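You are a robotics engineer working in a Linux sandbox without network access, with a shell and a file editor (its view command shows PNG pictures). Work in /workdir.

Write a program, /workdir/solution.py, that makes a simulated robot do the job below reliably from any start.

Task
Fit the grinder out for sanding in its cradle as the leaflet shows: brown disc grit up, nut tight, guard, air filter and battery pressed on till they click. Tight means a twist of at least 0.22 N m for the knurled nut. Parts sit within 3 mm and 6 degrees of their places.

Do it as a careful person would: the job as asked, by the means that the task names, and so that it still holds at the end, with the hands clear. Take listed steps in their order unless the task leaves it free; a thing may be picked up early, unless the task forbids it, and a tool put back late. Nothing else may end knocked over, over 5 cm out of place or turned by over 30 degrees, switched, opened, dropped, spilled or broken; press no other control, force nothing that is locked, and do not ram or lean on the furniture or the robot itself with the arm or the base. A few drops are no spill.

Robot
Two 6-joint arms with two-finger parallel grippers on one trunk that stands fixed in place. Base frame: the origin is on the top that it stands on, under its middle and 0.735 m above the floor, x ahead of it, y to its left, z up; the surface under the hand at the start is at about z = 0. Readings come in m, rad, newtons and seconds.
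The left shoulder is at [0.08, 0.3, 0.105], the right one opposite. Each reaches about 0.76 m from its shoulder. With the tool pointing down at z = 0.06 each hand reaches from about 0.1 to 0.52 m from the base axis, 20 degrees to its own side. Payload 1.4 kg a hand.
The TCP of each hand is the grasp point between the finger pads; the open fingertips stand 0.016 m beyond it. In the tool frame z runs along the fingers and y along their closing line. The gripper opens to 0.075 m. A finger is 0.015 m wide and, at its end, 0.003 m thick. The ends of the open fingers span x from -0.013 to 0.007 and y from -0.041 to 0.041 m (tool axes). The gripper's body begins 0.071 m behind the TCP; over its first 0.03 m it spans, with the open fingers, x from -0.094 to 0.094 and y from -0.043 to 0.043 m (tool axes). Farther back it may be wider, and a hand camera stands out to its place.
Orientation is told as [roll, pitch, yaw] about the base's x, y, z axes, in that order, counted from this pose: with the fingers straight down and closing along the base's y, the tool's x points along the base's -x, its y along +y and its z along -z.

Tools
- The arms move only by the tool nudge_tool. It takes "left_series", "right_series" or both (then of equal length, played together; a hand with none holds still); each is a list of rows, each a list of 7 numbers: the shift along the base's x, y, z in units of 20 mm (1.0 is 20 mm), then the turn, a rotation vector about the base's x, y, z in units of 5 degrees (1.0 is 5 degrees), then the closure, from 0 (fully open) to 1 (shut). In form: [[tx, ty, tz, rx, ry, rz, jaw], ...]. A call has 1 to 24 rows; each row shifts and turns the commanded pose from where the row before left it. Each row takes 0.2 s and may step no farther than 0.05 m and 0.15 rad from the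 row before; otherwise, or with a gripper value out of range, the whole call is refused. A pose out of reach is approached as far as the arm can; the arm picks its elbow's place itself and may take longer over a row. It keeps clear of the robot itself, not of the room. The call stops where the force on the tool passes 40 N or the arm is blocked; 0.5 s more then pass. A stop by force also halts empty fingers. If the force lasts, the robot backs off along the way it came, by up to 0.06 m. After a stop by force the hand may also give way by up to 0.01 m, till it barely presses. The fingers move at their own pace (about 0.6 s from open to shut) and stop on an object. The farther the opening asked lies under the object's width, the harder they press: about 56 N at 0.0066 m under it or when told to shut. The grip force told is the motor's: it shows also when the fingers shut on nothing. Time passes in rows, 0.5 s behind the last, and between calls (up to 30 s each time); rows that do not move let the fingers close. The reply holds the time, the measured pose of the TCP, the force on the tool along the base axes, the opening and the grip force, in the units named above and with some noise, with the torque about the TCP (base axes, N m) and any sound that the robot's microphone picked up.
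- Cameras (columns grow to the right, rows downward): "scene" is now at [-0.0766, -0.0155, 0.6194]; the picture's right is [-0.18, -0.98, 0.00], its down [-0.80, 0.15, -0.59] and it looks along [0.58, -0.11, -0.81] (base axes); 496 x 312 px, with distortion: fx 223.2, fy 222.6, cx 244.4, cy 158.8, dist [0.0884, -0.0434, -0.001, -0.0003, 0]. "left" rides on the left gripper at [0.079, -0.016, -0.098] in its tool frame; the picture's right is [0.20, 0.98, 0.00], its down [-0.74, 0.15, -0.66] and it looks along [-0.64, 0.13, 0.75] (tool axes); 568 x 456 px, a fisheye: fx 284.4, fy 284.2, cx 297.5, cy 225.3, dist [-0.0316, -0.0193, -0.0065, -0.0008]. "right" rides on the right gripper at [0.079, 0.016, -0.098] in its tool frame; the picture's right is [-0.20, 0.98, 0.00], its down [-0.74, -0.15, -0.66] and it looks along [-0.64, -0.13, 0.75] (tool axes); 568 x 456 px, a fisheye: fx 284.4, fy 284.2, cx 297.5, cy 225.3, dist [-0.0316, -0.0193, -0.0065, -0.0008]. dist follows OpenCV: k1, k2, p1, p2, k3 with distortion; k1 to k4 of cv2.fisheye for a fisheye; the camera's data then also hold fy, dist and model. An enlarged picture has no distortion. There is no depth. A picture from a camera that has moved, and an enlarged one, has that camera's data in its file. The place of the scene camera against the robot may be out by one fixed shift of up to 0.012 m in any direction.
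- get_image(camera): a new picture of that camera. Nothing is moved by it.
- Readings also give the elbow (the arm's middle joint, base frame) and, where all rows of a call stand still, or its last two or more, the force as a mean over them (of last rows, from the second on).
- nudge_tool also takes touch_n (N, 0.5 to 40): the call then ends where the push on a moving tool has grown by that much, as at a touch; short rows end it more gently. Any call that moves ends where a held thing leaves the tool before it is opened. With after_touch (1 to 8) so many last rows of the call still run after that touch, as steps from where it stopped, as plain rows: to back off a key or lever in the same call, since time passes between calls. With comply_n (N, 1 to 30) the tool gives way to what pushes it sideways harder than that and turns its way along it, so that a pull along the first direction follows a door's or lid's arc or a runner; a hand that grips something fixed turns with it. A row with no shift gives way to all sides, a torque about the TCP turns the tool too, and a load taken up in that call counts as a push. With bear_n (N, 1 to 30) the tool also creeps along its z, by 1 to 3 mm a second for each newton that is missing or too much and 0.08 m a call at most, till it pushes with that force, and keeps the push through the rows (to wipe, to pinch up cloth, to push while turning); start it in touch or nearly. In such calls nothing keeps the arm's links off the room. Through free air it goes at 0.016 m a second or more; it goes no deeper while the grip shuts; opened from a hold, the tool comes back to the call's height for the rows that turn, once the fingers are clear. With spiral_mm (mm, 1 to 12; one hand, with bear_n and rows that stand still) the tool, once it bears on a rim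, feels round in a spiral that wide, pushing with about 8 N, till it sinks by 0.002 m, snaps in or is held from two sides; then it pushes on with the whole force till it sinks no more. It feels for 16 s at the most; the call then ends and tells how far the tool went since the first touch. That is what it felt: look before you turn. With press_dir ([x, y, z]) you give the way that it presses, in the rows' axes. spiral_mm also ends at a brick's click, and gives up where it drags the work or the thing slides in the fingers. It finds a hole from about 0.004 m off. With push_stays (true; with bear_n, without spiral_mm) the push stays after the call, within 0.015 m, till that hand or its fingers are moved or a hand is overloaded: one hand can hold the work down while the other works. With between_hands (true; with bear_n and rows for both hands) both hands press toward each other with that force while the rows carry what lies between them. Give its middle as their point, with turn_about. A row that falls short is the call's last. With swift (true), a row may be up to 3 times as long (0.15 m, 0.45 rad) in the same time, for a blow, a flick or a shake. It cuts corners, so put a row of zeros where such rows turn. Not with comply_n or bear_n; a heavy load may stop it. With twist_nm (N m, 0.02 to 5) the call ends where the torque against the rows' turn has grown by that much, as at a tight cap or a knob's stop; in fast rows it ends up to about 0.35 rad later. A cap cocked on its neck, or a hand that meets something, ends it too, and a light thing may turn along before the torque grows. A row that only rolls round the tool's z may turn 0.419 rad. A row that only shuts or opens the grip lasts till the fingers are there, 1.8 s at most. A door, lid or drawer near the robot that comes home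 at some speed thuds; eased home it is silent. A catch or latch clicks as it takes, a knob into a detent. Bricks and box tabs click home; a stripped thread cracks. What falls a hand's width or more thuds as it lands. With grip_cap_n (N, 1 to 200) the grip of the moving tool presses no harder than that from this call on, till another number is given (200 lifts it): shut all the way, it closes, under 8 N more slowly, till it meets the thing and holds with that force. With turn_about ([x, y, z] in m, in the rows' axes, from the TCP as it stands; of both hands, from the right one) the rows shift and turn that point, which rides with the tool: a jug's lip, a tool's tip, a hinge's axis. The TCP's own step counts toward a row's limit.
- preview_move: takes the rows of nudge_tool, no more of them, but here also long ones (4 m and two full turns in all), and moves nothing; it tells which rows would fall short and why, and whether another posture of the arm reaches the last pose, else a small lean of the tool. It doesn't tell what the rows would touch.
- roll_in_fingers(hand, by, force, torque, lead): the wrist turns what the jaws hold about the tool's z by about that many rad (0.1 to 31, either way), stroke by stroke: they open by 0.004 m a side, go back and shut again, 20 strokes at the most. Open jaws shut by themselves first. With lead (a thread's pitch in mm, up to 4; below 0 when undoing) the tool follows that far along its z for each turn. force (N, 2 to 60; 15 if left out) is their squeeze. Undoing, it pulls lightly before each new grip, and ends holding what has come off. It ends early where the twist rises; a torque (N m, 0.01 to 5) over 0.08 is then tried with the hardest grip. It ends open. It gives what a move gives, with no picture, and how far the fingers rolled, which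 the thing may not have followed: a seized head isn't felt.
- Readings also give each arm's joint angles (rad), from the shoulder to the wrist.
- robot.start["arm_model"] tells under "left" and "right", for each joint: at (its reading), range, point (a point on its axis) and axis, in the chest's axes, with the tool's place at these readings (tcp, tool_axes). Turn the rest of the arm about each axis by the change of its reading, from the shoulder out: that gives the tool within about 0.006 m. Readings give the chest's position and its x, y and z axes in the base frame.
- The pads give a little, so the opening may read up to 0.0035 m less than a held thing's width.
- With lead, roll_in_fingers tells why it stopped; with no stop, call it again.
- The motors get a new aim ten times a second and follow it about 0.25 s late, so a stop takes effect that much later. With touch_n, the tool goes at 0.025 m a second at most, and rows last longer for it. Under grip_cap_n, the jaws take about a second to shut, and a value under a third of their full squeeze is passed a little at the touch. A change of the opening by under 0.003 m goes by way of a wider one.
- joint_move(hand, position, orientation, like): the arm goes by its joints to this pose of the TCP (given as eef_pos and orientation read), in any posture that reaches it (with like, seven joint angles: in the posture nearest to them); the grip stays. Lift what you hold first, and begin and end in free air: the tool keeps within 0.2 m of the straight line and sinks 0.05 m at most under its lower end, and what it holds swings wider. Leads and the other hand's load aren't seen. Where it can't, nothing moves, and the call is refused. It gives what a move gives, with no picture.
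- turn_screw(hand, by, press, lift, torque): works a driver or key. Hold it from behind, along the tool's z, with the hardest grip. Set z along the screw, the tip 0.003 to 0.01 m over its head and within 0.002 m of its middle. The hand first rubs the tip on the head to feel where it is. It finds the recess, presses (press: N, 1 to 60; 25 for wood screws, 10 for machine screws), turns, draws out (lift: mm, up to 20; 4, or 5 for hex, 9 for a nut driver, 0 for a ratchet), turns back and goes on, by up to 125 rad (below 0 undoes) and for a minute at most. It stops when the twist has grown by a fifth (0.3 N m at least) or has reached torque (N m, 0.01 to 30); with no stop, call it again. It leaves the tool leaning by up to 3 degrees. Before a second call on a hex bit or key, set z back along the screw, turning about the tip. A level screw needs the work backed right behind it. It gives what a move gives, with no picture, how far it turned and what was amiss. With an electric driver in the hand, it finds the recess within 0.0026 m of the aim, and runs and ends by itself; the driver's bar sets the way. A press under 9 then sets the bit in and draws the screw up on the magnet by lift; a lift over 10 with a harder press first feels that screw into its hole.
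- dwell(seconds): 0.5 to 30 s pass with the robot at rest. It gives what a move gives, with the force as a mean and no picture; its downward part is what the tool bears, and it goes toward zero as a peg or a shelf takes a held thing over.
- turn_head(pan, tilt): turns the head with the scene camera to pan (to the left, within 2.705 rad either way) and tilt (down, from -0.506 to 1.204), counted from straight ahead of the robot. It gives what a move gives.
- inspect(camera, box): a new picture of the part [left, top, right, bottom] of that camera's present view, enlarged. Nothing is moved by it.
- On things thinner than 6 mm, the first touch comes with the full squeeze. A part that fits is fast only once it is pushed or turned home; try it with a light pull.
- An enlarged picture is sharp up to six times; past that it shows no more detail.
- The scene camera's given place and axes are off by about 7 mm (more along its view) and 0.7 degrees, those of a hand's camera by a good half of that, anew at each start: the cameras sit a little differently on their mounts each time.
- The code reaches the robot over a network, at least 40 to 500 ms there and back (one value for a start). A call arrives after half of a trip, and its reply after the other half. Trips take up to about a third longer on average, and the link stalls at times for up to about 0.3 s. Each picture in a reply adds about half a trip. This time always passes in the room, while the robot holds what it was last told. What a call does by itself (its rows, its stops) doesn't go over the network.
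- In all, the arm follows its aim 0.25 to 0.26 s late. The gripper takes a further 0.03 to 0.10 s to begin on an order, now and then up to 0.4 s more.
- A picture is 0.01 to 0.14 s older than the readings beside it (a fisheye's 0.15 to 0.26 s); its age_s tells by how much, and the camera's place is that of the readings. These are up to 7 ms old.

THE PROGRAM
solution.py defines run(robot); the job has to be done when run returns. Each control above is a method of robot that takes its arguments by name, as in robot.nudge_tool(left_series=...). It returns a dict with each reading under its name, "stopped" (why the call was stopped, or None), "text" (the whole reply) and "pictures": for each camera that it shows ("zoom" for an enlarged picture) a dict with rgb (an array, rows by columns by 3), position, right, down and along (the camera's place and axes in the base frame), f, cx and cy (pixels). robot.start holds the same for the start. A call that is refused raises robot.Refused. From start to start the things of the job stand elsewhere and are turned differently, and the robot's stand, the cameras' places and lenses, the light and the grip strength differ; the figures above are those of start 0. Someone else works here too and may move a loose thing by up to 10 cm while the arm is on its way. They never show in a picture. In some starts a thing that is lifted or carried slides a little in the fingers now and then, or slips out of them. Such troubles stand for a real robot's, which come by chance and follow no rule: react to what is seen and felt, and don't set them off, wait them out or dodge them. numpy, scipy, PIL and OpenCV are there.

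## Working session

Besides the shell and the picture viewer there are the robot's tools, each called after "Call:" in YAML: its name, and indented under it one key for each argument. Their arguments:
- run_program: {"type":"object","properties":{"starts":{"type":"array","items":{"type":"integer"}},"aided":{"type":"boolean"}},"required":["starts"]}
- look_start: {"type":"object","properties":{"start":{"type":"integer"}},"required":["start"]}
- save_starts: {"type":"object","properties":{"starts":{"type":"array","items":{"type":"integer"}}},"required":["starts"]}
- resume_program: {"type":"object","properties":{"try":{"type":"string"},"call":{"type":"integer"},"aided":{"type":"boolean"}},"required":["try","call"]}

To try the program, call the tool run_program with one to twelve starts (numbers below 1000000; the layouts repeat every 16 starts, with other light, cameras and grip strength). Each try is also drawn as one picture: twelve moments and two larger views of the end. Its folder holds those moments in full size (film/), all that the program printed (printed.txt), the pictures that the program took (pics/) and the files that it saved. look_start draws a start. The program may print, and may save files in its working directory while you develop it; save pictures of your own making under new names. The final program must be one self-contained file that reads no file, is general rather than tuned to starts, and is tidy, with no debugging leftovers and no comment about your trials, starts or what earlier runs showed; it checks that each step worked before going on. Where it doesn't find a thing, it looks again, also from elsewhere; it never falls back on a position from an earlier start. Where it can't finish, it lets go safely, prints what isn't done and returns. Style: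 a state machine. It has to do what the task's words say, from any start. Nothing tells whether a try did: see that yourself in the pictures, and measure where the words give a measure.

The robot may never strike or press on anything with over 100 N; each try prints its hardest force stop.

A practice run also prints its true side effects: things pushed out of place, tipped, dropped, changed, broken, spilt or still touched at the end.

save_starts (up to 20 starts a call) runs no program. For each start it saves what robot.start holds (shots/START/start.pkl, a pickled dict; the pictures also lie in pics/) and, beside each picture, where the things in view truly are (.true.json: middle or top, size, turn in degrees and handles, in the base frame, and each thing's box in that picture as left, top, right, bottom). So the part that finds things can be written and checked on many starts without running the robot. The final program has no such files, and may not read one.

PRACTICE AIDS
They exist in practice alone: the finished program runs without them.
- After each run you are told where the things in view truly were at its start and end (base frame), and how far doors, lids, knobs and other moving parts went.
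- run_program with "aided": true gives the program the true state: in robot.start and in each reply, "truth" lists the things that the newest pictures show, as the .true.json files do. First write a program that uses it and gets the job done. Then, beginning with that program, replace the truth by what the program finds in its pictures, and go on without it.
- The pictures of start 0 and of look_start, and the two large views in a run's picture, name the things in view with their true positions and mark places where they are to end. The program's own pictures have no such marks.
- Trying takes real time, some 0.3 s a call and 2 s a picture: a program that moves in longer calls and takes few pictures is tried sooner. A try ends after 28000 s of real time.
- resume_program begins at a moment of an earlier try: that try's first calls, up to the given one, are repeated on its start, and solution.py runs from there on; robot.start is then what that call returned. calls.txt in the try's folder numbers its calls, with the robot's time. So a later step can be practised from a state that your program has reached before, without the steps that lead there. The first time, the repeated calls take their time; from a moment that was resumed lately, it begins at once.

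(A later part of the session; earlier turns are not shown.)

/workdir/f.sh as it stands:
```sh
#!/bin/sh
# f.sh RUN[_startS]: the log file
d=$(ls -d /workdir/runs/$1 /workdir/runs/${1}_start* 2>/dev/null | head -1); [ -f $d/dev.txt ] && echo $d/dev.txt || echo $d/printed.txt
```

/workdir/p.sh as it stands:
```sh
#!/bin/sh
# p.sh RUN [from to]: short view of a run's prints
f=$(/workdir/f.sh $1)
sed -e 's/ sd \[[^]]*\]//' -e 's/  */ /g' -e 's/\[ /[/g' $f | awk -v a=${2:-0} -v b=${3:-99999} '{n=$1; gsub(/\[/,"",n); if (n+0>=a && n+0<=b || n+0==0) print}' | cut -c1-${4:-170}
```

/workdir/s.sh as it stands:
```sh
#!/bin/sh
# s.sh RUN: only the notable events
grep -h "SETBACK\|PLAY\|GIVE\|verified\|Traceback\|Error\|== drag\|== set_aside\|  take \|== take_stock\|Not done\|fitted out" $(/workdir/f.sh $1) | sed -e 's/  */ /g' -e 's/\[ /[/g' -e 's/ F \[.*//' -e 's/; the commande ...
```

```bash
cd /workdir; cat dev/tail.py | head -150
```

```text
TN={'guard':'black guard','flange':'steel flange','nut':'knurled nut','pad':'red backing pad','disc':'brown sanding disc','blue disc':'blue sanding disc','filter':'orange air filter','battery':'battery pack','grinder':'cordless grinder'}
DEV={'stop':None,'resume':None,'only':None,'script':None}
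_J=[None,None]; _T0=time.time()
_LOG=open('dev.txt','w')
def say(*a): print(f"[{_J[1].n:3d} {time.time()-_T0:4.0f}s]",*a,flush=True,file=_LOG)
def _overlay(W,pic,name,q):
    if not hasattr(pic,'im'): pic.im=pic.rgb.copy(); pic.n=_J[1].n; pic.k=0
    T=W.relative(name,pic.camera+' camera')[0]
    u=pic.edges_of(W.shape(name),T,W.hider(W.eye(pic.camera),(name,),pic.camera))[0]
    for p in u: cv2.circle(pic.im,tuple(int(round(v*16)) for v in p),10,(0,255,0) if q>=FAIR_FIT else (255,0,255),-1,cv2.LINE_AA,4)
    pic.k+=1; cv2.putText(pic.im,f"{pic.n} {name} {q:.2f}",(3,13*pic.k),0,0.45,(255,255,0),1)
    os.makedirs('ov',exist_ok=True); cv2.imwrite(f"ov/{pic.n:03d}.jpg",pic.im[...,::-1])
def _wrap_fit(m):
    f0=getattr(World,m)
    def f(W,pic,name,*a,**k):
        if W is not _J[0].world: return f0(W,pic,name,*a,**k)
        c=pic.camera+' camera'; before=W.relative(name,c)[0]; fit=f0(W,pic,name,*a,**k); d=to_twist(inverse(before)@W.relative(name,c)[0])
        say(f"    {m} {pic.camera} {name} q{fit.quality:.2f} n{fit.count} d",d[:3]*1000,d[3:]/DEG); _overlay(W,pic,name,fit.quality)
        return fit
    setattr(World,m,f)
for _m in('observe','track'): _wrap_fit(_m)
def status():
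    J,R=_J; o=''
    if J.to_do and J.name in J.world.shapes and 'grinder' in J.world.shapes:
        T,H=J.world.relative(J.name,'grinder'); sd=np.sqrt(np.diag(H@J.world.covariance@H.T))
        if norm(J.off_seat()[:2])<0.03: o+=f" off {J.off_seat()*1000} sd {sd[:3]*1000} lean {lean_of(T)/DEG:.1f} yaw {yaw_of(T)/DEG:.1f}"
    if J.to_do:
        t=R.truth.get(TN[J.name])
        if t: o+=f" TRUE {np.array(t['centre'])*1000} z{t['foot_top_z'][0]*1000:.0f} tilt {t['tilt']} yaw {t['yaw']}"
    return o+f" gap {J.world.gap[J.side]*1000:.1f} F {np.array(J.arms.reply[J.side+'_force'])}"
def _wrap(cls,m,show):
    f0=getattr(cls,m)
    def f(s,*a,**k):
        r=f0(s,*a,**k); show(s,a,k,r); return r
    f.__name__=m
    setattr(cls,m,f)
_wrap(Job,'look_at_seat',lambda s,a,k,r: say('  seat',status()))
_wrap(Job,'verify',lambda s,a,k,r: say('  verified'))
def _played(s,a,k,r):
    txt=[l for l in s.reply['text'].split('\n') if not l.startswith(('left_','right_','clock','chest','head','left joints','right joints','stops so far'))]
    if r or txt: say('  PLAY',r,txt)
_wrap(Arms,'play',_played)
def checkpoint(state):
    J,R=_J; W=J.world; os.makedirs('cp',exist_ok=True)
    takes={s:dict(vars(t),grip=vars(t.grip)) for s,t in J.takes.items()}
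    d=dict(state=state,world={k:v for k,v in vars(W).items() if k!='shapes'},shapes=list(W.shapes),gr=(W.shapes['grinder'].samples,W.shapes['grinder'].solids) if 'grinder' in W.shapes else None,leaf=W.shapes['leaflet'].high[1]*2000 if 'leaflet' in W.shapes else 0,
      arms={k:v for k,v in vars(J.arms).items() if k not in('robot','world','reply')},unseen=J.eyes.unseen,lens={c:dict(rgb=np.zeros_like(p.rgb),f=p.focal[0],fy=p.focal[1],cx=p.centre[0],cy=p.centre[1],model=p.model,dist=p.dist) for c,p in J.eyes.lens.items()},
      job={k:v for k,v in vars(J).items() if k not in('world','arms','eyes','planner','chooser','takes','tried')},takes=takes,n=R.n,truth=R.truth)
    import gzip; pickle.dump(d,gzip.open(f'cp/{R.n:03d}.gz','wb'))
def restore(blob):
    import gzip,base64
    J,R=_J; d=pickle.loads(gzip.decompress(base64.b64decode(blob))); W=J.world; W.__dict__.update(d['world'])
    W.shapes={n:KINDS[n].shape if n in KINDS else cradle_shape() if n=='cradle' else leaflet_shape(d['leaf']) if n=='leaflet' else stand_shape() for n in d['shapes'] if 'lump' not in n}
    if d.get('gr'): g=Shape(); g.samples,g.solids=d['gr']; g.patches=KINDS['grinder'].shape.patches; W.shapes['grinder']=g.finish()
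    J.arms.__dict__.update(d['arms']); J.eyes.unseen=d['unseen']; J.eyes.lens={c:Picture(c,p) for c,p in d['lens'].items()}
    J.__dict__.update(d['job']); R.n=d['n']; R.truth=d['truth']
    J.takes={s:Take(**dict(t,grip=Grip(**t['grip']))) for s,t in d.get('takes',{J.side:d.get('take')}).items() if t}
    return d['state']
def run(robot):
    R=Logged(robot); 
    if DEV['resume']:
        class A0: start=dict(robot.start)
        if 'left_eef_pos' not in robot.start: R.start=dict({s+k:v for s in SIDES for k,v in(('_eef_pos',[.4,0,.1]),('_orientation',[0,0,0]),('_finger_gap',0.07),('_force',[0,0,0]),('_joint angles',[0,0.4,0,1.3,1.4,1.5,0]))},text='')
    J=Job(R); _J[:]=J,R
    if DEV['only']: J.to_do=list(DEV['only'])
    state=getattr(J,restore(DEV['resume'])) if DEV['resume'] else J.survey
    try:
        if DEV['script']: state=DEV['script'](J,state)
        while state:
            checkpoint(state.__name__)
            say('==',state.__name__,J.to_do[:1],J.side,status() if J.to_do else '')
            if DEV['stop'] and DEV['stop'](J,state.__name__): break
            try: state=state()
            except Setback as e: say('SETBACK',e); state=J.recover(e)
    except Exception: say('Traceback',traceback.format_exc()); raise
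    finally: R.save()
_wrap(Job,'is_on_seat',lambda s,a,k,r: say('  on_seat',a,r,status()))
_wrap(Job,'twist',lambda s,a,k,r: say(f"  twist {r:.2f} raw {s.arms.reply[s.side+'_wrist_torque'][2]:.2f} hand",(inverse(s.world.pose('grinder'))@s.world.pose(s.side)@inverse(s.take.grip.tool))[:3,3]*1000,status()))
_wrap(Job,'close_in',lambda s,a,k,r: say('  take',s.side,'direct' if s.take.direct else 'shift',f'{s.take.score:.2f} miss',(inverse(s.take.tool(s.world.pose(s.name)))@s.world.pose(s.side))[:3,3]*1000))
_wrap(Arms,'settle',lambda s,a,k,r: say('  settle miss',(s.world.pose(a[0])-a[1])[:3,3]*1000))
def _lost(J,s):
    if not J.to_do: return s!='finish'
    if J.setbacks>=DEV.get("setbacks",99): J.setbacks=MOST_SETBACKS
    J.nf=getattr(J,'nf',0)+1 if s=='take_stock' and J.name not in J.world.shapes else getattr(J,'nf',0) if s=='find' else 0
    return J.nf>3 or time.time()-_T0>DEV.get('cap',3000)
DEV['stop']=_lost
def _gave(J):
    say('GIVE UP',J.name)
    if J.holder in SIDES or 'skip' not in DEV: return _g0(J)
    J.to_do.pop(0); J.tried=[]; J.shifts=J.setbacks=0; J.handled=False; return J.find if J.to_do else J.finish
_g0=Job.give_up; _gave.__name__='give_up'; Job.give_up=_gave
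def _screw(J):
    if J.turns>DEV.get('turns',99): J.let_go(); J.to_do.pop(0); J.tried=[]; J.shifts=J.setbacks=0; J.handled=False; return J.find
    return _s0(J)
_s0=Job.screw; _screw.__name__='screw'; Job.screw=_screw
_wrap(Arms,'renew_aim',lambda s,a,k,r: 'joint_move'==_J[1].log[-1][0] and say('  renewed',_J[1].log[-1][1],s.reply['text'].split('\n')[-1],s.reply[a[0]+'_eef_pos'],s.reply[a[0]+'_orientation']))
_oa=World.observe_all
def _observe_all(W,pic,names):
    c=pic.camera+' camera'; before=W.eye(pic.camera); r=_oa(W,pic,names); d=to_twist(inverse(before)@W.eye(pic.camera))
    if W is _J[0].world:
        qs=[W.copy().fit(pic,n)[0] for n in names]; say(f"    about {pic.camera} {r}",' '.join(f"{n}:{q.quality:.2f}/{q.count}" for n,q in zip(names,qs)),'d',d[:3]*1000,d[3:]/DEG)
        for n,q in zip(names,qs): _overlay(W,pic,n,q.quality)
    return r
World.observe_all=_observe_all
# forced drops: DEV['drop']={part: rows after the grasp}
_play1=Arms.play
def _play(s,side,aims,openings=None,**o):
    J=_J[0]; D=DEV.get('drop') or {}
    if J.to_do and J.name in D and J.holder==side and len(aims)>1 and 'fell' not in o:
        k=D[J.name]
        if k>=len(aims): D[J.name]-=len(aims)
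        else:
            del D[J.name]; aims=list(aims)[:k+2]; wide=min(J.world.gap[side]+0.03,FULL_GAP)
            _play1(s,side,aims,[0.0]*(len(aims)-2)+[wide]*2); _play1(s,side,[s.aim[side]]*3,FULL_GAP); _play1(s,side,[s.aim[side]],0.0)
            say('DROPPED',J.name,J.world.pose(side)[:3,3]*1000); return 'the held thing left the tool'
    return _play1(s,side,aims,openings,**o)
Arms.play=_play
def random_drops(J,parts,low=7,high=26):
    r=np.random.default_rng(int(J.arms.robot.start['pictures']['scene']['rgb'].sum())); DEV['drop']={p:int(r.integers(low,high)) for p in parts}; say('drops',DEV['drop'])
_f0=Arms.follow
def _follow(s,side,points,pace=BRISK,*a,**k):
    try: return _f0(s,side,points,pace,*a,**k)
    finally:
        if np.isfinite(points).all():
            m=norm((s.world.pose(side)-tool_pose(side,np.array(points)[-1]))[:3,3])*1000
            if m>10: say(f"  MISS {m:.0f} pace {pace} free {k.get('free',True)} held {s.world.held_by(side)} F {norm(s.reply[side+'_force']):.0f}")
Arms.follow=_follow
_wrap(Job,'is_threaded',lambda s,a,k,r: say('  threaded',r))
```

```bash
cd /workdir; cat src/70_eyes.py
```

```text
# ---------------------------------------------------------------------------------------------------------------------
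# Looking
# ---------------------------------------------------------------------------------------------------------------------

CELL = 0.006
TABLE = np.stack(np.meshgrid(np.arange(0.0, 0.66, CELL), np.arange(-0.72, 0.66, CELL), [0.0], indexing="ij"), -1)[:, :, 0]
BENCH = (TABLE[..., 0] > 0.11) | (np.abs(np.abs(TABLE[..., 1]) - 0.3) > 0.11)
WORK_AREA = BENCH & (np.abs(TABLE[..., 0] - 0.32) < 0.26) & (np.abs(TABLE[..., 1] + 0.05) < 0.6)
STAND_TOP = 0.06
LEAFLET_WIDTH = 0.44
FAIR_GUESS, FAIR_FIND, SURE_FIND = 0.78, 0.83, 0.95
TILE = np.array([180, 113])


@dataclass
class Kind:
    shape: Shape
    level: float = 0.0
    symmetry: int = 1
    most_lean: float = 180

    @property
    def yaws(self):
        return np.arange(0, 360 / self.symmetry, 10) * DEG if self.symmetry else np.zeros(1)

    @property
    def attitudes(self):
        """Turns that cover all the ways in which it may have come to rest after a fall."""
        if not self.symmetry:
            return np.array([turn(2, yaw) @ turn(1, lean) @ turn(2, -yaw) for lean in np.arange(0, self.most_lean + 1, 18) * DEG
                             for yaw in np.linspace(0, 2 * np.pi, 1 + int(19 * np.sin(lean)), endpoint=False)])
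        ups = [up for up in lattice(*[(-1, 0, 1)] * 3) if 0 < np.abs(up).sum() < 3 and (self.symmetry == 1 or up[:2] >= (0, 0))]
        return np.array([turn(2, yaw) @ turn(1, -np.arccos(unit(up)[2])) @ turn(2, -np.arctan2(up[1], up[0]))
                         for up in ups for yaw in np.arange(0, 360, 15) * DEG])


# In the order in which they are sought: what is found masks the places that it hides. Symmetry 0 means round.
KINDS = {
    "grinder": Kind(grinder_shape()),
    "pad": Kind(pad_shape(), STAND_TOP, 0),
    "blue disc": Kind(disc_shape("blue"), STAND_TOP, 0),
    "disc": Kind(disc_shape("brown"), STAND_TOP, 0),
    "battery": Kind(battery_shape()),
    "guard": Kind(guard_shape()),
    "filter": Kind(filter_shape(), symmetry=2),
    "nut": Kind(nut_shape(), symmetry=0),
    "flange": Kind(flange_shape(), symmetry=0, most_lean=90),
}


@dataclass
class Guess:
    """A pose that a fallen part may have, by one picture that was taken from the place eye."""
    rating: float
    pose: np.ndarray
    covariance: np.ndarray
    points: np.ndarray
    eye: np.ndarray = None

    @property
    def middle(self):
        return self.points.mean(0)


def peaks_of(share, shape):
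    """The points of the table at which a share stands out, the most marked first."""
    share = share - cv2.GaussianBlur(share, (0, 0), 1.2 * min(shape.reach, 0.06) / CELL)
    peaks = np.argwhere((share == cv2.dilate(share, np.ones((7, 7)))) & (share > 0.1))
    return [TABLE[i, j] for i, j in sorted(peaks, key=lambda peak: -share[tuple(peak)])]


class Eyes:
    def __init__(self, robot, world):
        self.robot, self.world = robot, world
        self.lens, self.random = {}, np.random.default_rng(0)
        self.unseen, self.lost_at, self.refuted = WORK_AREA.copy(), {}, []

    def mount_hand_camera(self, side, reply):
        """Takes the camera's given place on the hand and corrects it by a picture of the fingers."""
        data = reply["pictures"][side]
        self.lens[side] = Picture(side, data)
        mount = inverse(tool_reading(reply, side)) @ camera_pose(data)
        self.world.put(side + " camera", mount, spread((2.5, 2.5, 6), 0.3), side)
        self.world.observe(self.lens[side], side)

    def mount_scene_camera(self):
        self.robot.turn_head(pan=0.0, tilt=0.95)
        data = self.robot.get_image(camera="scene")["pictures"]["scene"]
        self.lens["scene"] = Picture("scene", data)
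        self.world.put("scene camera", camera_pose(data), spread((6, 6, 12), 0.6))

    def whole(self, camera):
        return Picture(camera, self.robot.get_image(camera=camera)["pictures"][camera])

    def enlarged(self, camera, box):
        return Picture(camera, self.robot.inspect(camera=camera, box=[int(v) for v in box])["pictures"]["zoom"])

    def close_up(self, camera, points):
        """A picture of these points of the room, enlarged where that can be done."""
        lens, X = self.lens[camera], carry(inverse(self.world.eye(camera)), points)
        u = lens.project(X[lens.shows(X)])
        if len(u) < 0.3 * len(X):
            return self.whole(camera)
        middle, half = (u.min(0) + u.max(0)) / 2, np.ptp(u, axis=0) / 2
        if camera == "scene":
            half = max(*((half + 5) / lens.size), 1 / 12) * lens.size
            return self.enlarged(camera, np.r_[np.maximum(middle - half, 0), np.minimum(middle + half, lens.size)])
        half = max(half.max() + 14, 48)
        corners = np.clip(middle + half * np.array(lattice((-1, 1), (-1, 1))), 0, lens.size)
        if norm(corners - lens.centre, axis=1).max() > 0.97 * lens.focal[0]:
            return self.whole(camera)
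        return self.enlarged(camera, np.r_[corners[0], corners[-1]])

    def points_of(self, name):
        return carry(self.world.pose(name), self.world.shapes[name].skin)

    def share_in_view(self, camera, points, but=()):
        view = self.world.eye(camera)
        X = carry(inverse(view), points)
        return np.mean(self.lens[camera].shows(X) & ~self.world.hider(view, but, camera)(X))

    def in_view(self, picture, points, but=()):
        view = self.world.eye(picture.camera)
        X = carry(inverse(view), points.reshape(-1, 3))
        shown = picture.shows(X)
        shown[shown] = ~self.world.hider(view, but, picture.camera)(X[shown])
        if picture.camera in SIDES:
            shown &= X[:, 1] < 0.25 * X[:, 2]
        return X.reshape(points.shape), shown.reshape(points.shape[:-1])

    def scene_survey(self, cells):
        """A sharp picture of those of these cells of the table that are now in the scene camera's view."""
        lens = self.lens["scene"]
        X, shown = self.in_view(lens, TABLE[cells])
        if shown.sum() < 60:
            return None
        u = lens.project(X[shown])
        low, high = np.maximum(u.min(0) - (15, 35), 0), np.minimum(u.max(0) + 15, lens.size)
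        counts = np.maximum(1, np.ceil((high - low - 8) / (TILE - 8))).astype(int)
        corners = [np.minimum(corner, lens.size - TILE)
                   for corner in product(*(np.linspace(a, b, n) for a, b, n in zip(low, high - TILE, counts)))]
        wanted = [corner for corner in corners if ((u > corner) & (u < corner + TILE + 15)).all(1).sum() > 10]
        return Picture.joined([self.enlarged("scene", np.r_[corner, corner + TILE]) for corner in wanted or corners])

    def as_if(self, side, joints):
        """These eyes in a world in which the arm has other joint angles."""
        twin = copy.copy(self)
        twin.world = self.world.copy()
        twin.world.joints[side] = joints - self.world.joint_error(side)
        return twin

    def viewpoints(self, planner, points, sides, former=None):
        """Sides and new arm postures from which a hand's camera shows these points, the most telling first.
        A view tells the less, the nearer its direction is to that from a former place."""
        cells, views = points[::len(points) // 200 + 1], []
        for side, target in product(sides, cells[::len(cells) // 6 + 1]):
            headings = np.arange(0, 360, 30) + self.random.uniform(0, 30)
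            tools = np.array([shift(*target) @ pointing(heading * DEG, tilt * DEG) @ shift(0.02, 0, -back)
                              for heading in headings for tilt, back in ((10, 0.15), (25, 0.18), (40, 0.21))])
            Q = joint_angles(side, tools)
            Q = Q[np.abs(Q - self.world.true_joints(side)).max(1) > 0.3]
            for q in Q[planner.clearance(side, Q, FULL_GAP, planner.obstacles()) > 0.02]:
                twin = self.as_if(side, q)
                X, shown = twin.in_view(self.lens[side], cells)
                apart = 1 if former is None else norm(unit(former - target) - unit(twin.world.eye(side)[:3, 3] - target))
                views.append(((shown & self.sharp(self.lens[side], X)).mean() * min(0.3 + apart, 1), side, q))
        return [(side, q) for share, side, q in sorted(views, key=lambda view: -view[0]) if share > 0]

    @staticmethod
    def sharp(picture, X):
        return norm(X, axis=-1) < 0.0016 * picture.focal[0]

    def colours_of(self, picture):
        X, shown = self.in_view(picture, TABLE[::3, ::3])
        return picture.colour_layers(X[shown]) if shown.any() else None

    def search(self, picture, names):
        """Looks for these things all over the picture and adds those that it finds to the world."""
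        colours = self.colours_of(picture)
        if not colours:
            return
        if "leaflet" not in self.world.shapes and picture.camera == "scene":
            self.find_leaflet(picture, colours["white"])
        for name in names:
            self.find(picture, colours, name)
        self.mark_seen(picture)

    def mark_seen(self, picture):
        X, shown = self.in_view(picture, TABLE + 0.006 * EZ)
        self.unseen &= cv2.erode((shown & self.sharp(picture, X)).astype(np.uint8), np.ones((3, 3))) == 0
        self.drop_taken_cells()

    def lose(self, name):
        """The thing is not where it was thought to be: its surroundings count as unseen again."""
        self.lost_at[name] = self.world.pose(name)[:2, 3]
        self.unseen = WORK_AREA & (norm(TABLE[..., :2] - self.lost_at[name], axis=2) < 0.13)
        self.world.forget(name)

    def refute(self, name):
        self.refuted.append((name, self.world.pose(name)))
        self.lose(name)

    def doubt(self, name, T):
        """By how much a pose is marked down for those like it that have been refuted."""
        return 0.08 * sum(name == thing and norm((T - R)[:3, 3]) < 0.025 and T[:3, 2] @ R[:3, 2] > 0.8 for thing, R in self.refuted)

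    def drop_taken_cells(self):
        """No part can have its middle right next to another thing's foot."""
        for name, shape in self.world.shapes.items():
            cells = carry(inverse(self.world.pose(name)), TABLE[self.unseen] + 0.005 * EZ)
            self.unseen[self.unseen] = shape.distance(cells, 0.02) > 0.012

    def find_leaflet(self, picture, white):
        """Its foot is the near edge of the large white patches at the back of the table."""
        X, shown = self.in_view(picture, TABLE)
        mask = (picture.value_at(white, picture.project(X)) > 0.5) & shown & (TABLE[..., 0] > 0.4)
        _, labels, sizes, _ = cv2.connectedComponentsWithStats(mask.astype(np.uint8))
        mask &= sizes[labels, cv2.CC_STAT_AREA] > 80
        columns = np.flatnonzero(mask.any(0))
        if len(columns) < 30:
            return
        edge = TABLE[mask.argmax(0)[columns], columns]
        yaw = min(np.arange(-20, 21) * DEG, key=lambda a: np.median(
            np.abs((depth := edge @ turn(2, a)[:3, 0]) - np.percentile(depth, 30))))
        depth, across = (edge @ turn(2, yaw)[:3, :2]).T
        front = np.percentile(depth, 30)
        across = across[np.abs(depth - front) < 0.03]
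        foot = turn(2, yaw) @ shift(front - CELL, (across.min() + across.max()) / 2)
        width = LEAFLET_WIDTH + abs(LEAFLET_WIDTH - np.ptp(across))
        self.world.add("leaflet", leaflet_shape(width / MM + 15), foot, spread(0.1, 0.1))

    def spots(self, picture, colours, kind):
        """The places at which the thing's colour patches, at its best yaw, stand out most."""
        shares = np.ones((len(kind.yaws), *TABLE.shape[:2]), np.float32)
        patches = [(colour, points) for colour, points, facing in kind.shape.patches if facing[2] > 0 or not facing.any()]
        for (colour, points), where_hidden in zip(patches, (0, 0.25, 0.25)):
            share, heights = np.zeros_like(shares), (points[:, 2] / 0.015).round()
            for points_there in (points[heights == height] for height in set(heights)):
                X, shown = self.in_view(picture, TABLE + (kind.level + points_there[:, 2].mean()) * EZ)
                layer = np.where(shown & BENCH, picture.value_at(colours[colour], picture.project(X)), where_hidden)
                layer = np.pad(cv2.GaussianBlur(layer, (0, 0), 0.7), 40)
                for k, yaw in enumerate(kind.yaws):
                    for i, j in 40 + (carry(turn(2, yaw), points_there)[:, :2] / CELL).round().astype(int):
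                        share[k] += layer[i:i + len(TABLE), j:j + TABLE.shape[1]] / len(points)
            shares *= (share + 0.05) ** (1 / len(patches))
        return peaks_of(shares.max(0), kind.shape)[:4 if kind.symmetry else 15]

    def blots(self, picture, colours, shape):
        """The points of the table behind patches of a shape's colours that no known thing accounts for."""
        share = np.zeros(TABLE.shape[:2], np.float32)
        for colour in {patch[0] for patch in shape.patches}:
            unlike = [name for name, known in self.world.shapes.items()
                      if name != "leaflet" and all(patch[0] != colour for patch in known.patches)]
            X, shown = self.in_view(picture, TABLE, unlike)
            share = np.maximum(share, picture.value_at(colours[colour], picture.project(X)) * (shown & BENCH))
        return peaks_of(cv2.GaussianBlur(share, (0, 0), 0.35 * shape.reach / CELL), shape)[:4 if shape.reach > 0.04 else 8]

    @staticmethod
    def colour_shares(picture, colours, shape, T, hidden, steps):
        """For each colour patch that faces the camera, with the shape at pose T in its frame, and each shift: the share that shows."""
        shares = []
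        for colour, patch in shape.patches_toward(inverse(T)[:3, 3]):
            patch = patch[~hidden(carry(T, patch))]
            X = carry(T, patch + steps[:, None])
            shares.append(picture.value_at(colours[colour], picture.project(X)).sum(1) / max(1, len(patch)))
        return np.array(shares or [0 * steps[:, 0]])

    def lays(self, picture, colours, shape, poses, reach):
        """Shifts each of the poses across the table to where it best explains colours and edges; returns the best."""
        view = self.world.eye(picture.camera)
        hidden = self.world.hider(view, own=picture.camera)
        grid = np.array(lattice(*[np.linspace(-reach, reach, 15)] * 2, [0.0]))
        scores, poses = np.zeros(len(poses)), np.array(poses)
        for k, T in enumerate(poses):
            u, normals, rates = picture.edges_of(shape, inverse(view) @ T, hidden, most=120)
            if len(u) < 25:
                continue
            blur, steps = 2.5 if reach / 7 * norm(rates[:, :, :2], axis=1).mean() < 5 else 4.0, grid @ T[:3, :3]
            edges = picture.edge_match(u + np.einsum("nai,ki->kna", rates[:, :, :3], steps), normals, blur)
            shares = self.colour_shares(picture, colours, shape, inverse(view) @ T, hidden, steps)
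            score = np.where(shares[0] > 0.3, edges + 0.3 * shares[0] + 0.15 * shares[1:].sum(0), 0)
            scores[k], poses[k] = score.max(), T @ shift(*steps[score.argmax()])
        alike = np.einsum("aij,bij->ab", poses[:, :3, :3], poses[:, :3, :3]) > 1 + 2 * np.cos(25 * DEG)
        peaks = (scores >= (alike * scores).max(1)) & (scores > 0.75 * scores.max())
        return [(scores[k], poses[k]) for k in np.argsort(-scores) if peaks[k]]

    def rate(self, world, picture, colours, name):
        """Fits a thing of that world to the picture and tells how well it fits; zero if it does not."""
        shape, fit = world.shapes[name], world.observe(picture, name)
        T = world.relative(name, picture.camera + " camera")[0]
        whole = picture.edges_of(shape, T, lambda X: np.zeros(len(X), bool))[0]
        hidden = world.hider(world.eye(picture.camera), (name,), picture.camera)
        shares = self.colour_shares(picture, colours, shape, T, hidden, np.zeros((1, 3)))[:, 0]
        if fit.quality < GOOD_FIT or fit.count < max(30, 0.45 * len(whole)) or shares[0] < 0.3:
            return 0.0
        return fit.quality + 0.3 * shares.mean()

    def rate_fallen(self, world, picture, colours, name):
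        """Like rate. It speaks against a pose if the part's colour goes on past its outline, if it leans or lies
        far from where the part was lost, and if it has been refuted."""
        rating = self.rate(world, picture, colours, name)
        if not rating:
            return 0.0
        shape, T, seen = world.shapes[name], world.pose(name), world.relative(name, picture.camera + " camera")[0]
        outline = cv2.convexHull(picture.project(carry(seen, shape.skin)).astype(np.float32))[:, 0]
        colour = colours[shape.patches_toward(inverse(seen)[:3, 3])[0][0]]
        overflow = picture.value_at(colour, 1.25 * outline - 0.25 * outline.mean(0)).mean()
        oddness = 0 if lean_of(T) < 12 * DEG else 0.04 if np.abs(T[2, 2 * shape.is_round:3]).max() > 0.98 else 0.07
        strayed = max(0, norm(T[:2, 3] - self.lost_at.get(name, T[:2, 3])) - 0.2)
        return rating - 0.5 * overflow - oddness - 0.25 * strayed - self.doubt(name, T)

    def on_stand(self, name):
        """The guess that the part lies on its stand, if it has one."""
        if name + " stand" not in self.world.shapes:
            return []
        T = self.world.pose(name + " stand") @ shift(z=STAND_TOP)
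        return [Guess(SURE_FIND, T, spread(2, 1.5), carry(T, KINDS[name].shape.skin))]

    def fallen_poses(self, camera, kind, spot):
        """Sets of poses on the line of sight to a spot: on the table, and on the first thing that this line meets."""
        eye, shape = self.world.eye(camera)[:3, 3], kind.shape
        line = spot + np.outer(np.arange(0, 0.18, 0.004), (eye - spot) / eye[2])
        met = line[room_at(line, self.world.placed()) < 0, 2]
        turns = kind.attitudes @ shift(*-shape.middle)
        heights = -carry(turns, shape.skin)[..., 2].min(1)
        return [[shift(*spot + (eye - spot) / eye[2] * max(height, ground + heights.min())) @ T for T, height in zip(turns, heights)]
                for ground in {0.0, *met[met > 0.02][-1:]}]

    def guesses(self, picture, colours, name):
        kind, guesses = KINDS[name], []
        lays = [lay for spot in self.blots(picture, colours, kind.shape) for poses in self.fallen_poses(picture.camera, kind, spot)
                for lay in self.lays(picture, colours, kind.shape, poses, 0.021)[:8]]
        for _, T in sorted(lays, key=lambda lay: -lay[0])[:16]:
            world = self.world.copy()
            for turns in (14, 6):
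                world.put_guessed(picture.camera, name, kind.shape, T, turns)
                rating, T = self.rate_fallen(world, picture, colours, name), world.pose(name)
            if rating > FAIR_GUESS:
                covariance = world.covariance[world.slot[name], world.slot[name]]
                guesses.append(Guess(rating, T, covariance, carry(T, kind.shape.skin), world.eye(picture.camera)[:3, 3]))
        return sorted(guesses, key=lambda guess: -guess.rating)

    def confirm(self, picture, colours, name, guesses):
        """Adds the part to the world if one of the guesses from another picture fits this one too; tells whether one does."""
        shape, others = KINDS[name].shape, self.world.placed()

        def rated(world, guess):
            world.add(name, shape, guess.pose, 2 * guess.covariance + spread(1, 1))
            rating, skin = self.rate_fallen(world, picture, colours, name), carry(world.pose(name), shape.skin)
            from_touch = abs(min(room_at(skin, others).min(), skin[:, 2].min()))
            return rating - 15 * max(0, from_touch - 0.005)

        ratings = [rated(self.world.copy(), guess) for guess in guesses]
        if max(ratings, default=0) > FAIR_GUESS:
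            rated(self.world, max(zip(ratings, guesses), key=lambda pair: 2 * pair[0] + pair[1].rating)[1])
            self.world.rest_if_flat(name)
        return name in self.world.shapes

    def find(self, picture, colours, name):
        world, kind, best = self.world, KINDS[name], (0.0, None)
        world.forget(name)
        for spot in self.spots(picture, colours, kind):
            if best[0] < SURE_FIND:
                for _, T in self.lays(picture, colours, kind.shape, shift(*spot[:2], kind.level) @ turn(2, kind.yaws), 0.014)[:3]:
                    twin = world.copy()
                    twin.put_seen(picture.camera, name, kind.shape, T)
                    best = max(best, (self.rate(twin, picture, colours, name) - self.doubt(name, T), T), key=lambda pair: pair[0])
        if best[0] < FAIR_FIND:
            return
        world.put_seen(picture.camera, name, kind.shape, best[1])
        world.observe(picture, name)
        if name == "grinder":
            world.loosen(name, spread((0, 0, 0.2), (0.7, 0.2, 0)))
            world.add("cradle", cradle_shape(), np.eye(4), spread((6, 1.5, 0.3), (0.5, 0.3, 0.6)), name)
            world.observe(picture, "cradle")
            world.attach("cradle", None)
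        elif kind.level:
            world.add(name + " stand", stand_shape(), shift(z=-kind.level), spread((1, 1, 0.1), 0.1), name)
            world.attach(name + " stand", None)
```

```bash
cd /workdir; for s in 132 133 136 138 139 140; do echo "--- $s"; ./s.sh 042_start$s 140 | awk '/disc/||f{print}' | head -0; grep -n "DROPPED disc" runs/042_start$s/dev.txt; done; ./p.sh 042_start136 0 9999 200 | awk '/DROPPED disc/{f=1} f{print; n++} n>90{exit}'
```

```text
--- 132
268:[250  846s] DROPPED disc [419.4 214.7 233.3]
--- 133
289:[326 1491s] DROPPED disc [375.2 -92.3 299.1]
--- 136
247:[201  711s] DROPPED disc [334.8 228.4  85. ]
--- 138
274:[293 1065s] DROPPED disc [511.2 408.4 234.6]
--- 139
255:[229  814s] DROPPED disc [388.  301.3 145.2]
--- 140
273:[294 1333s] DROPPED disc [411.  148.6 283.6]
[201 711s] DROPPED disc [334.8 228.4 85. ]
[201 711s] MISS 44 pace 0.012 free True held disc F 4
[201 711s] SETBACK the arm was stopped on its way
[201 711s] == take_stock ['disc'] left TRUE [336. 201. 5.] z-1 tilt 5 yaw -16.0 gap 0.1 F [0.9 -0.5 -3.5]
[202 713s] == find ['disc'] left TRUE [336. 201. 5.] z-1 tilt 5 yaw -16.0 gap 0.1 F [0.4 -0.5 -3.7]
[212 753s] about left True cradle:0.66/333 battery:0.57/77 nut:0.72/121 d [-0.6 -0.4 -1.5] [-0.1 0.4 0.1]
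[212 756s] observe left disc q0.75 n104 d [-1. -0.2 -0.1] [-0.5 -0.1 -0. ]
[212 756s] == approach ['disc'] left TRUE [336. 201. 5.] z-1 tilt 5 yaw -16.0 gap 75.0 F [1. 0.8 1.1]
[215 766s] about left True grinder:0.59/361 cradle:0.68/359 blue disc:0.81/104 disc:0.79/78 d [-0.6 0.1 -1.2] [0.1 -0.2 -0.1]
[215 766s] track left disc q0.79 n78 d [-0.1 0.1 0. ] [-0.1 -0. -0. ]
[215 767s] == close_in ['disc'] left TRUE [336. 201. 5.] z-1 tilt 5 yaw -16.0 gap 51.0 F [0.4 0.6 2.1]
[217 771s] track left disc q0.79 n76 d [0.2 0.3 0.1] [0.2 0. 0. ]
[218 773s] settle miss [-0.6 0.9 -1.3]
[219 775s] take left shift 0.46 miss [-0.7 1. 2.8]
[219 776s] == grasp ['disc'] left TRUE [336. 201. 5.] z-1 tilt 5 yaw -16.0 gap 51.0 F [-0.1 -1.2 1.8]
[220 778s] == lift ['disc'] left TRUE [336. 202. 5.] z-1 tilt 5 yaw -16.0 gap 42.7 F [-1.6 -0.9 3.6]
[222 784s] track left disc q0.83 n99 d [-2. 0. 1.6] [-0.6 1. -0.1]
[222 785s] == set_aside ['disc'] left TRUE [336. 203. 57.] z51 tilt 6 yaw -16.0 gap 43.0 F [0.3 -0.8 -4.5]
[222 785s] == hand_over ['disc'] left TRUE [336. 203. 57.] z51 tilt 6 yaw -16.0 gap 43.0 F [0.3 -0.8 -4.5]
[222 795s] == put_down ['disc'] left TRUE [336. 203. 57.] z51 tilt 6 yaw -16.0 gap 43.0 F [0.3 -0.8 -4.5]
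[228 815s] == find ['disc'] left TRUE [182. -38. 1.] z0 tilt 0 yaw -87.0 gap 47.5 F [-1. -1. -3.9]
[239 859s] about left True filter:0.82/81 d [-0.4 0.2 -1.8] [0.3 0.3 -0. ]
[239 861s] observe left disc q0.79 n104 d [-1.2 1.4 0.4] [-0.6 0.3 -0. ]
[239 861s] == approach ['disc'] left TRUE [182. -38. 1.] z0 tilt 0 yaw -87.0 gap 74.6 F [0.9 -0.6 1.8]
[241 870s] about left True disc:0.79/104 d [-0.2 -0.9 -0.2] [0.2 -0. -0.1]
[241 870s] track left disc q0.79 n104 d [-0. 0. 0.1] [0.1 -0. -1.4]
[241 871s] == close_in ['disc'] left TRUE [182. -38. 1.] z0 tilt 0 yaw -87.0 gap 50.9 F [2.4 -5.4 1.2]
[243 875s] track left disc q0.82 n104 d [0.8 -0.2 0.3] [-0.2 0.1 2.2]
[244 877s] settle miss [-1.8 0.1 -2.1]
[245 878s] settle miss [1.3 -0.7 1.5]
[246 879s] settle miss [-0.4 -0.3 0.2]
[247 881s] take left shift 0.49 miss [-0.4 0.8 -0.3]
[247 882s] == grasp ['disc'] left TRUE [182. -38. 1.] z0 tilt 0 yaw -87.0 gap 50.9 F [0.2 -0.8 5.6]
[248 883s] SETBACK the fingers missed the brown disc
[248 883s] == take_stock ['disc'] left TRUE [192. -49. 1.] z0 tilt 0 yaw -88.0 gap 0.0 F [-0.8 0. 5.2]
[250 888s] == find ['disc'] left TRUE [194. -50. 1.] z0 tilt 0 yaw -88.0 gap 5.6 F [0. -0.2 -3.5]
[253 896s] MISS 11 pace 0.035 free True held None F 3
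[262 943s] about left True filter:0.82/83 d [-0.2 0.2 -1.8] [0.3 0.3 -0. ]
[262 944s] observe left disc q0.79 n104 d [-0.8 1.5 -0. ] [-0.8 0.3 -0. ]
[262 944s] == approach ['disc'] left TRUE [194. -50. 1.] z0 tilt 0 yaw -88.0 gap 75.0 F [0.3 0.5 1.9]
[264 954s] about left True grinder:0.67/269 cradle:0.60/297 disc:0.77/104 battery:0.67/52 d [-0.8 -0.2 0.4] [0.1 0.1 0.3]
[264 954s] track left disc q0.77 n104 d [0. -0.2 -0. ] [0. -0. -0.8]
[264 955s] == close_in ['disc'] left TRUE [194. -50. 1.] z0 tilt 0 yaw -88.0 gap 51.0 F [3.5 -5.2 2.2]
[266 961s] track left disc q0.82 n102 d [-1.5 -0.2 0.5] [-0.1 0.1 0.3]
[267 962s] settle miss [0.7 -1. 0.9]
[268 964s] take left shift 0.49 miss [0.3 0.2 -0.2]
[268 964s] == grasp ['disc'] left TRUE [194. -50. 1.] z0 tilt 0 yaw -88.0 gap 51.0 F [0.8 2.6 7.3]
[269 965s] SETBACK the fingers missed the brown disc
[269 965s] == take_stock ['disc'] left TRUE [193. -50. 1.] z0 tilt 0 yaw -88.0 gap 0.0 F [0.1 2.2 3.9]
[271 969s] == find ['disc'] left TRUE [193. -50. 1.] z0 tilt 0 yaw -88.0 gap 6.0 F [-0.8 -0.4 -4.6]
[282 1022s] about left True filter:0.78/80 d [-0.7 -0. -2.1] [0.2 0.3 -0.2]
[282 1023s] observe left disc q0.79 n104 d [-1.7 1.2 0.8] [-0.6 0.3 -0. ]
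[282 1023s] == approach ['disc'] left TRUE [193. -50. 1.] z0 tilt 0 yaw -88.0 gap 74.9 F [1.1 0.1 2.5]
[284 1033s] about left True grinder:0.62/353 cradle:0.68/432 disc:0.79/104 filter:0.77/123 d [-0.8 -0.7 0. ] [0. 0. 0.1]
[284 1034s] track left disc q0.79 n104 d [0.1 -0.1 -0. ] [0. 0.1 0. ]
[284 1034s] == close_in ['disc'] left TRUE [193. -50. 1.] z0 tilt 0 yaw -88.0 gap 50.9 F [1.2 -4.3 2.2]
[286 1038s] track left disc q0.81 n102 d [-0.2 -0.4 0.8] [-0.2 0. 1.1]
[287 1040s] settle miss [-0.1 0.2 0.8]
[288 1044s] take left shift 0.49 miss [-1. 0. 0.3]
[288 1044s] == grasp ['disc'] left TRUE [193. -50. 1.] z0 tilt 0 yaw -88.0 gap 50.9 F [-3.8 7.5 2.2]
[289 1046s] == lift ['disc'] left TRUE [194. -54. 1.] z0 tilt 0 yaw -88.0 gap 42.4 F [-2.1 3.8 1.3]
[291 1052s] track left disc q0.82 n98 d [-1.8 0.1 0.1] [-0.1 -0.5 -0.2]
[291 1052s] == set_aside ['disc'] left TRUE [194. -54. 52.] z51 tilt 1 yaw -88.0 gap 42.4 F [-0.6 -1. -3.9]
[291 1052s] == hand_over ['disc'] left TRUE [194. -54. 52.] z51 tilt 1 yaw -88.0 gap 42.4 F [-0.6 -1. -3.9]
[293 1073s] track left disc q0.81 n98 d [1.1 -0. 0.2] [-0.1 0.4 0.1]
[296 1084s] track right disc q0.74 n89 d [-1.3 -1.7 3.3] [1.2 1. 0.1]
[296 1085s] == close_in ['disc'] right TRUE [241. 34. 208.] z163 tilt 45 yaw -87.0 gap 16.6 F [1.5 2.6 4.8]
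[298 1090s] track right disc q0.82 n89 d [2.4 -3.5 0.2] [-0.5 -0.5 -0.5]
[299 1093s] settle miss [0.6 0. -0.2]
[300 1096s] take right direct 1.88 miss [-1. -0.6 -3.2]
[300 1096s] == grasp ['disc'] right TRUE [241. 34. 207.] z162 tilt 45 yaw -87.0 gap 16.6 F [1.7 -0.3 3.2]
[301 1098s] == withdraw ['disc'] right TRUE [241. 34. 207.] z162 tilt 44 yaw -87.0 gap 0.5 F [-0.3 -2.2 1.7]
[305 1115s] MISS 11 pace 0.035 free True held None F 7
[306 1118s] track right disc q0.83 n80 d [0.9 0.8 -0.8] [0.6 0.1 0.4]
[306 1118s] == carry ['disc'] right TRUE [240. 35. 203.] z158 tilt 45 yaw -86.0 gap 0.5 F [1.5 -1.2 0.8]
[308 1130s] track right grinder q0.69 n144 d [2.6 -1. -2.3] [-0. -0.3 -0.3]
[308 1130s] track right disc q0.76 n79 d [0.3 0.7 0.3] [0.2 0.1 0.4]
[309 1133s] track scene grinder q0.79 n140 d [0. -0. -0.] [0.1 -0. 0. ]
[309 1134s] track scene disc q0.85 n95 d [0.9 3.2 0.6] [2. 0.2 2.8]
[309 1134s] seat off [-3.8 7.4 39. ] lean 8.1 yaw 34.3 TRUE [366. 94. 192.] z183 tilt 8 yaw -172.0 gap 0.5 F [0.6 -6.4 0.4]
[309 1134s] == align ['disc'] right off [-3.8 7.4 39. ] lean 8.1 yaw 34.3 TRUE [366. 94. 192.] z183 tilt 8 yaw -172.0 gap 0.5 F [0.6 -6.4 0.4]
[312 1152s] track right grinder q0.69 n186 d [0.6 0. -1.8] [-0.1 -0.1 -0.1]
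[312 1152s] track right disc q0.83 n79 d [-0. 0.5 -0.4] [-0.8 -0.5 0. ]
[313 1154s] track scene grinder q0.78 n124 d [0. 0. 0.] [0. -0. 0.]
[313 1154s] track scene disc q0.84 n95 d [0.2 -0.7 -0.2] [-0.2 -0.1 -0.6]
[313 1154s] seat off [1. -0.9 25.8] lean 5.8 yaw 29.2 TRUE [359. 89. 178.] z170 tilt 6 yaw -176.0 gap 0.5 F [-0.3 -8.4 -0.5]
[314 1157s] settle miss [0.6 -1.8 -3.4]
[315 1160s] track right grinder q0.74 n133 d [0.1 -1.9 -0.8] [-0.4 0.2 0.3]
[315 1160s] track right disc q0.83 n75 d [-0. 0.1 -0. ] [-0. -0.1 0.1]
[316 1162s] track scene grinder q0.79 n140 d [-0.7 0.5 0.8] [0.2 -0.1 0.1]
[316 1162s] track scene disc q0.83 n95 d [0.1 0.2 -0.2] [-0.2 -0.1 0. ]
```

```bash
cd /workdir; cat dev/C.py; for s in 132 133 136 138 139 140; do echo "--- $s"; awk '/DROPPED disc/{f=1} f' runs/042_start$s/dev.txt | grep "== \(lift\|hand_over\|put_down\|withdraw\|verify\)\|SETBACK\|GIVE" | awk '/== lift .*disc/{printf "L"} /hand_over/{printf "H(%s %s) ",$1,$2} /put_down/{printf "P "} /withdraw/{printf "W "} /missed/{printf "m "} /not found/{printf "nf "} /GIVE/{printf "GIVEUP "} /verify/{printf "V "} END{print ""}'; done
```

```text
exec(open('/workdir/dev/D.py').read())
import gzip
class _FakeRobot:
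    start=dict({s+k:v for s in SIDES for k,v in(('_eef_pos',[.4,0.3*SIDES[s],.1]),('_orientation',[0,0,0]),('_finger_gap',0.07),('_force',[0,0,0]),('_joint angles',[0,0.4,0,1.3,1.4,1.5,0]))},text='')
def cp(run,call):
    f=(glob.glob(f'/workdir/runs/{run}/cp/{call:03d}.gz')+glob.glob(f'/workdir/runs/{run}*/cp/{call:03d}.gz'))[0]; d=pickle.load(gzip.open(f))
    J=Job(_FakeRobot()); W=J.world; W.__dict__.update(d['world'])
    W.shapes={n:KINDS[n].shape if n in KINDS else cradle_shape() if n=='cradle' else leaflet_shape(d['leaf']) if n=='leaflet' else stand_shape() for n in d['shapes']}
    if d.get('gr'): g=Shape(); g.samples,g.solids=d['gr']; g.patches=KINDS['grinder'].shape.patches; W.shapes['grinder']=g.finish()
    J.arms.__dict__.update(d['arms']); J.eyes.unseen=d['unseen']; J.eyes.lens={c:Picture(c,p) for c,p in d['lens'].items()}
    J.__dict__.update(d['job']); J.truth=d['truth']
    J.takes={s:Take(**dict(t,grip=Grip(**t['grip']))) for s,t in d.get('takes',{J.side:d.get('take')}).items() if t}
    return J
--- 132
m m LH([319 1098s]) P m LH([364 1274s]) P LH([388 1363s]) P LH([413 1460s]) P LH([437 1545s]) P GIVEUP GIVEUP V H([617 2162s]) W V 
--- 133
m m GIVEUP H([432 1778s]) W V H([549 2123s]) W V 
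--- 136
LH([222 785s]) P m m LH([291 1052s]) W V V V 
--- 138
LH([314 1124s]) m GIVEUP V H([492 1710s]) W V 
--- 139
LH([249 873s]) P Lm m m m GIVEUP V H([574 1889s]) P H([596 1961s]) W V 
--- 140
m m m LLH([400 1616s]) P LH([424 1679s]) P LH([454 1751s]) W V H([537 1954s]) W V V 
```

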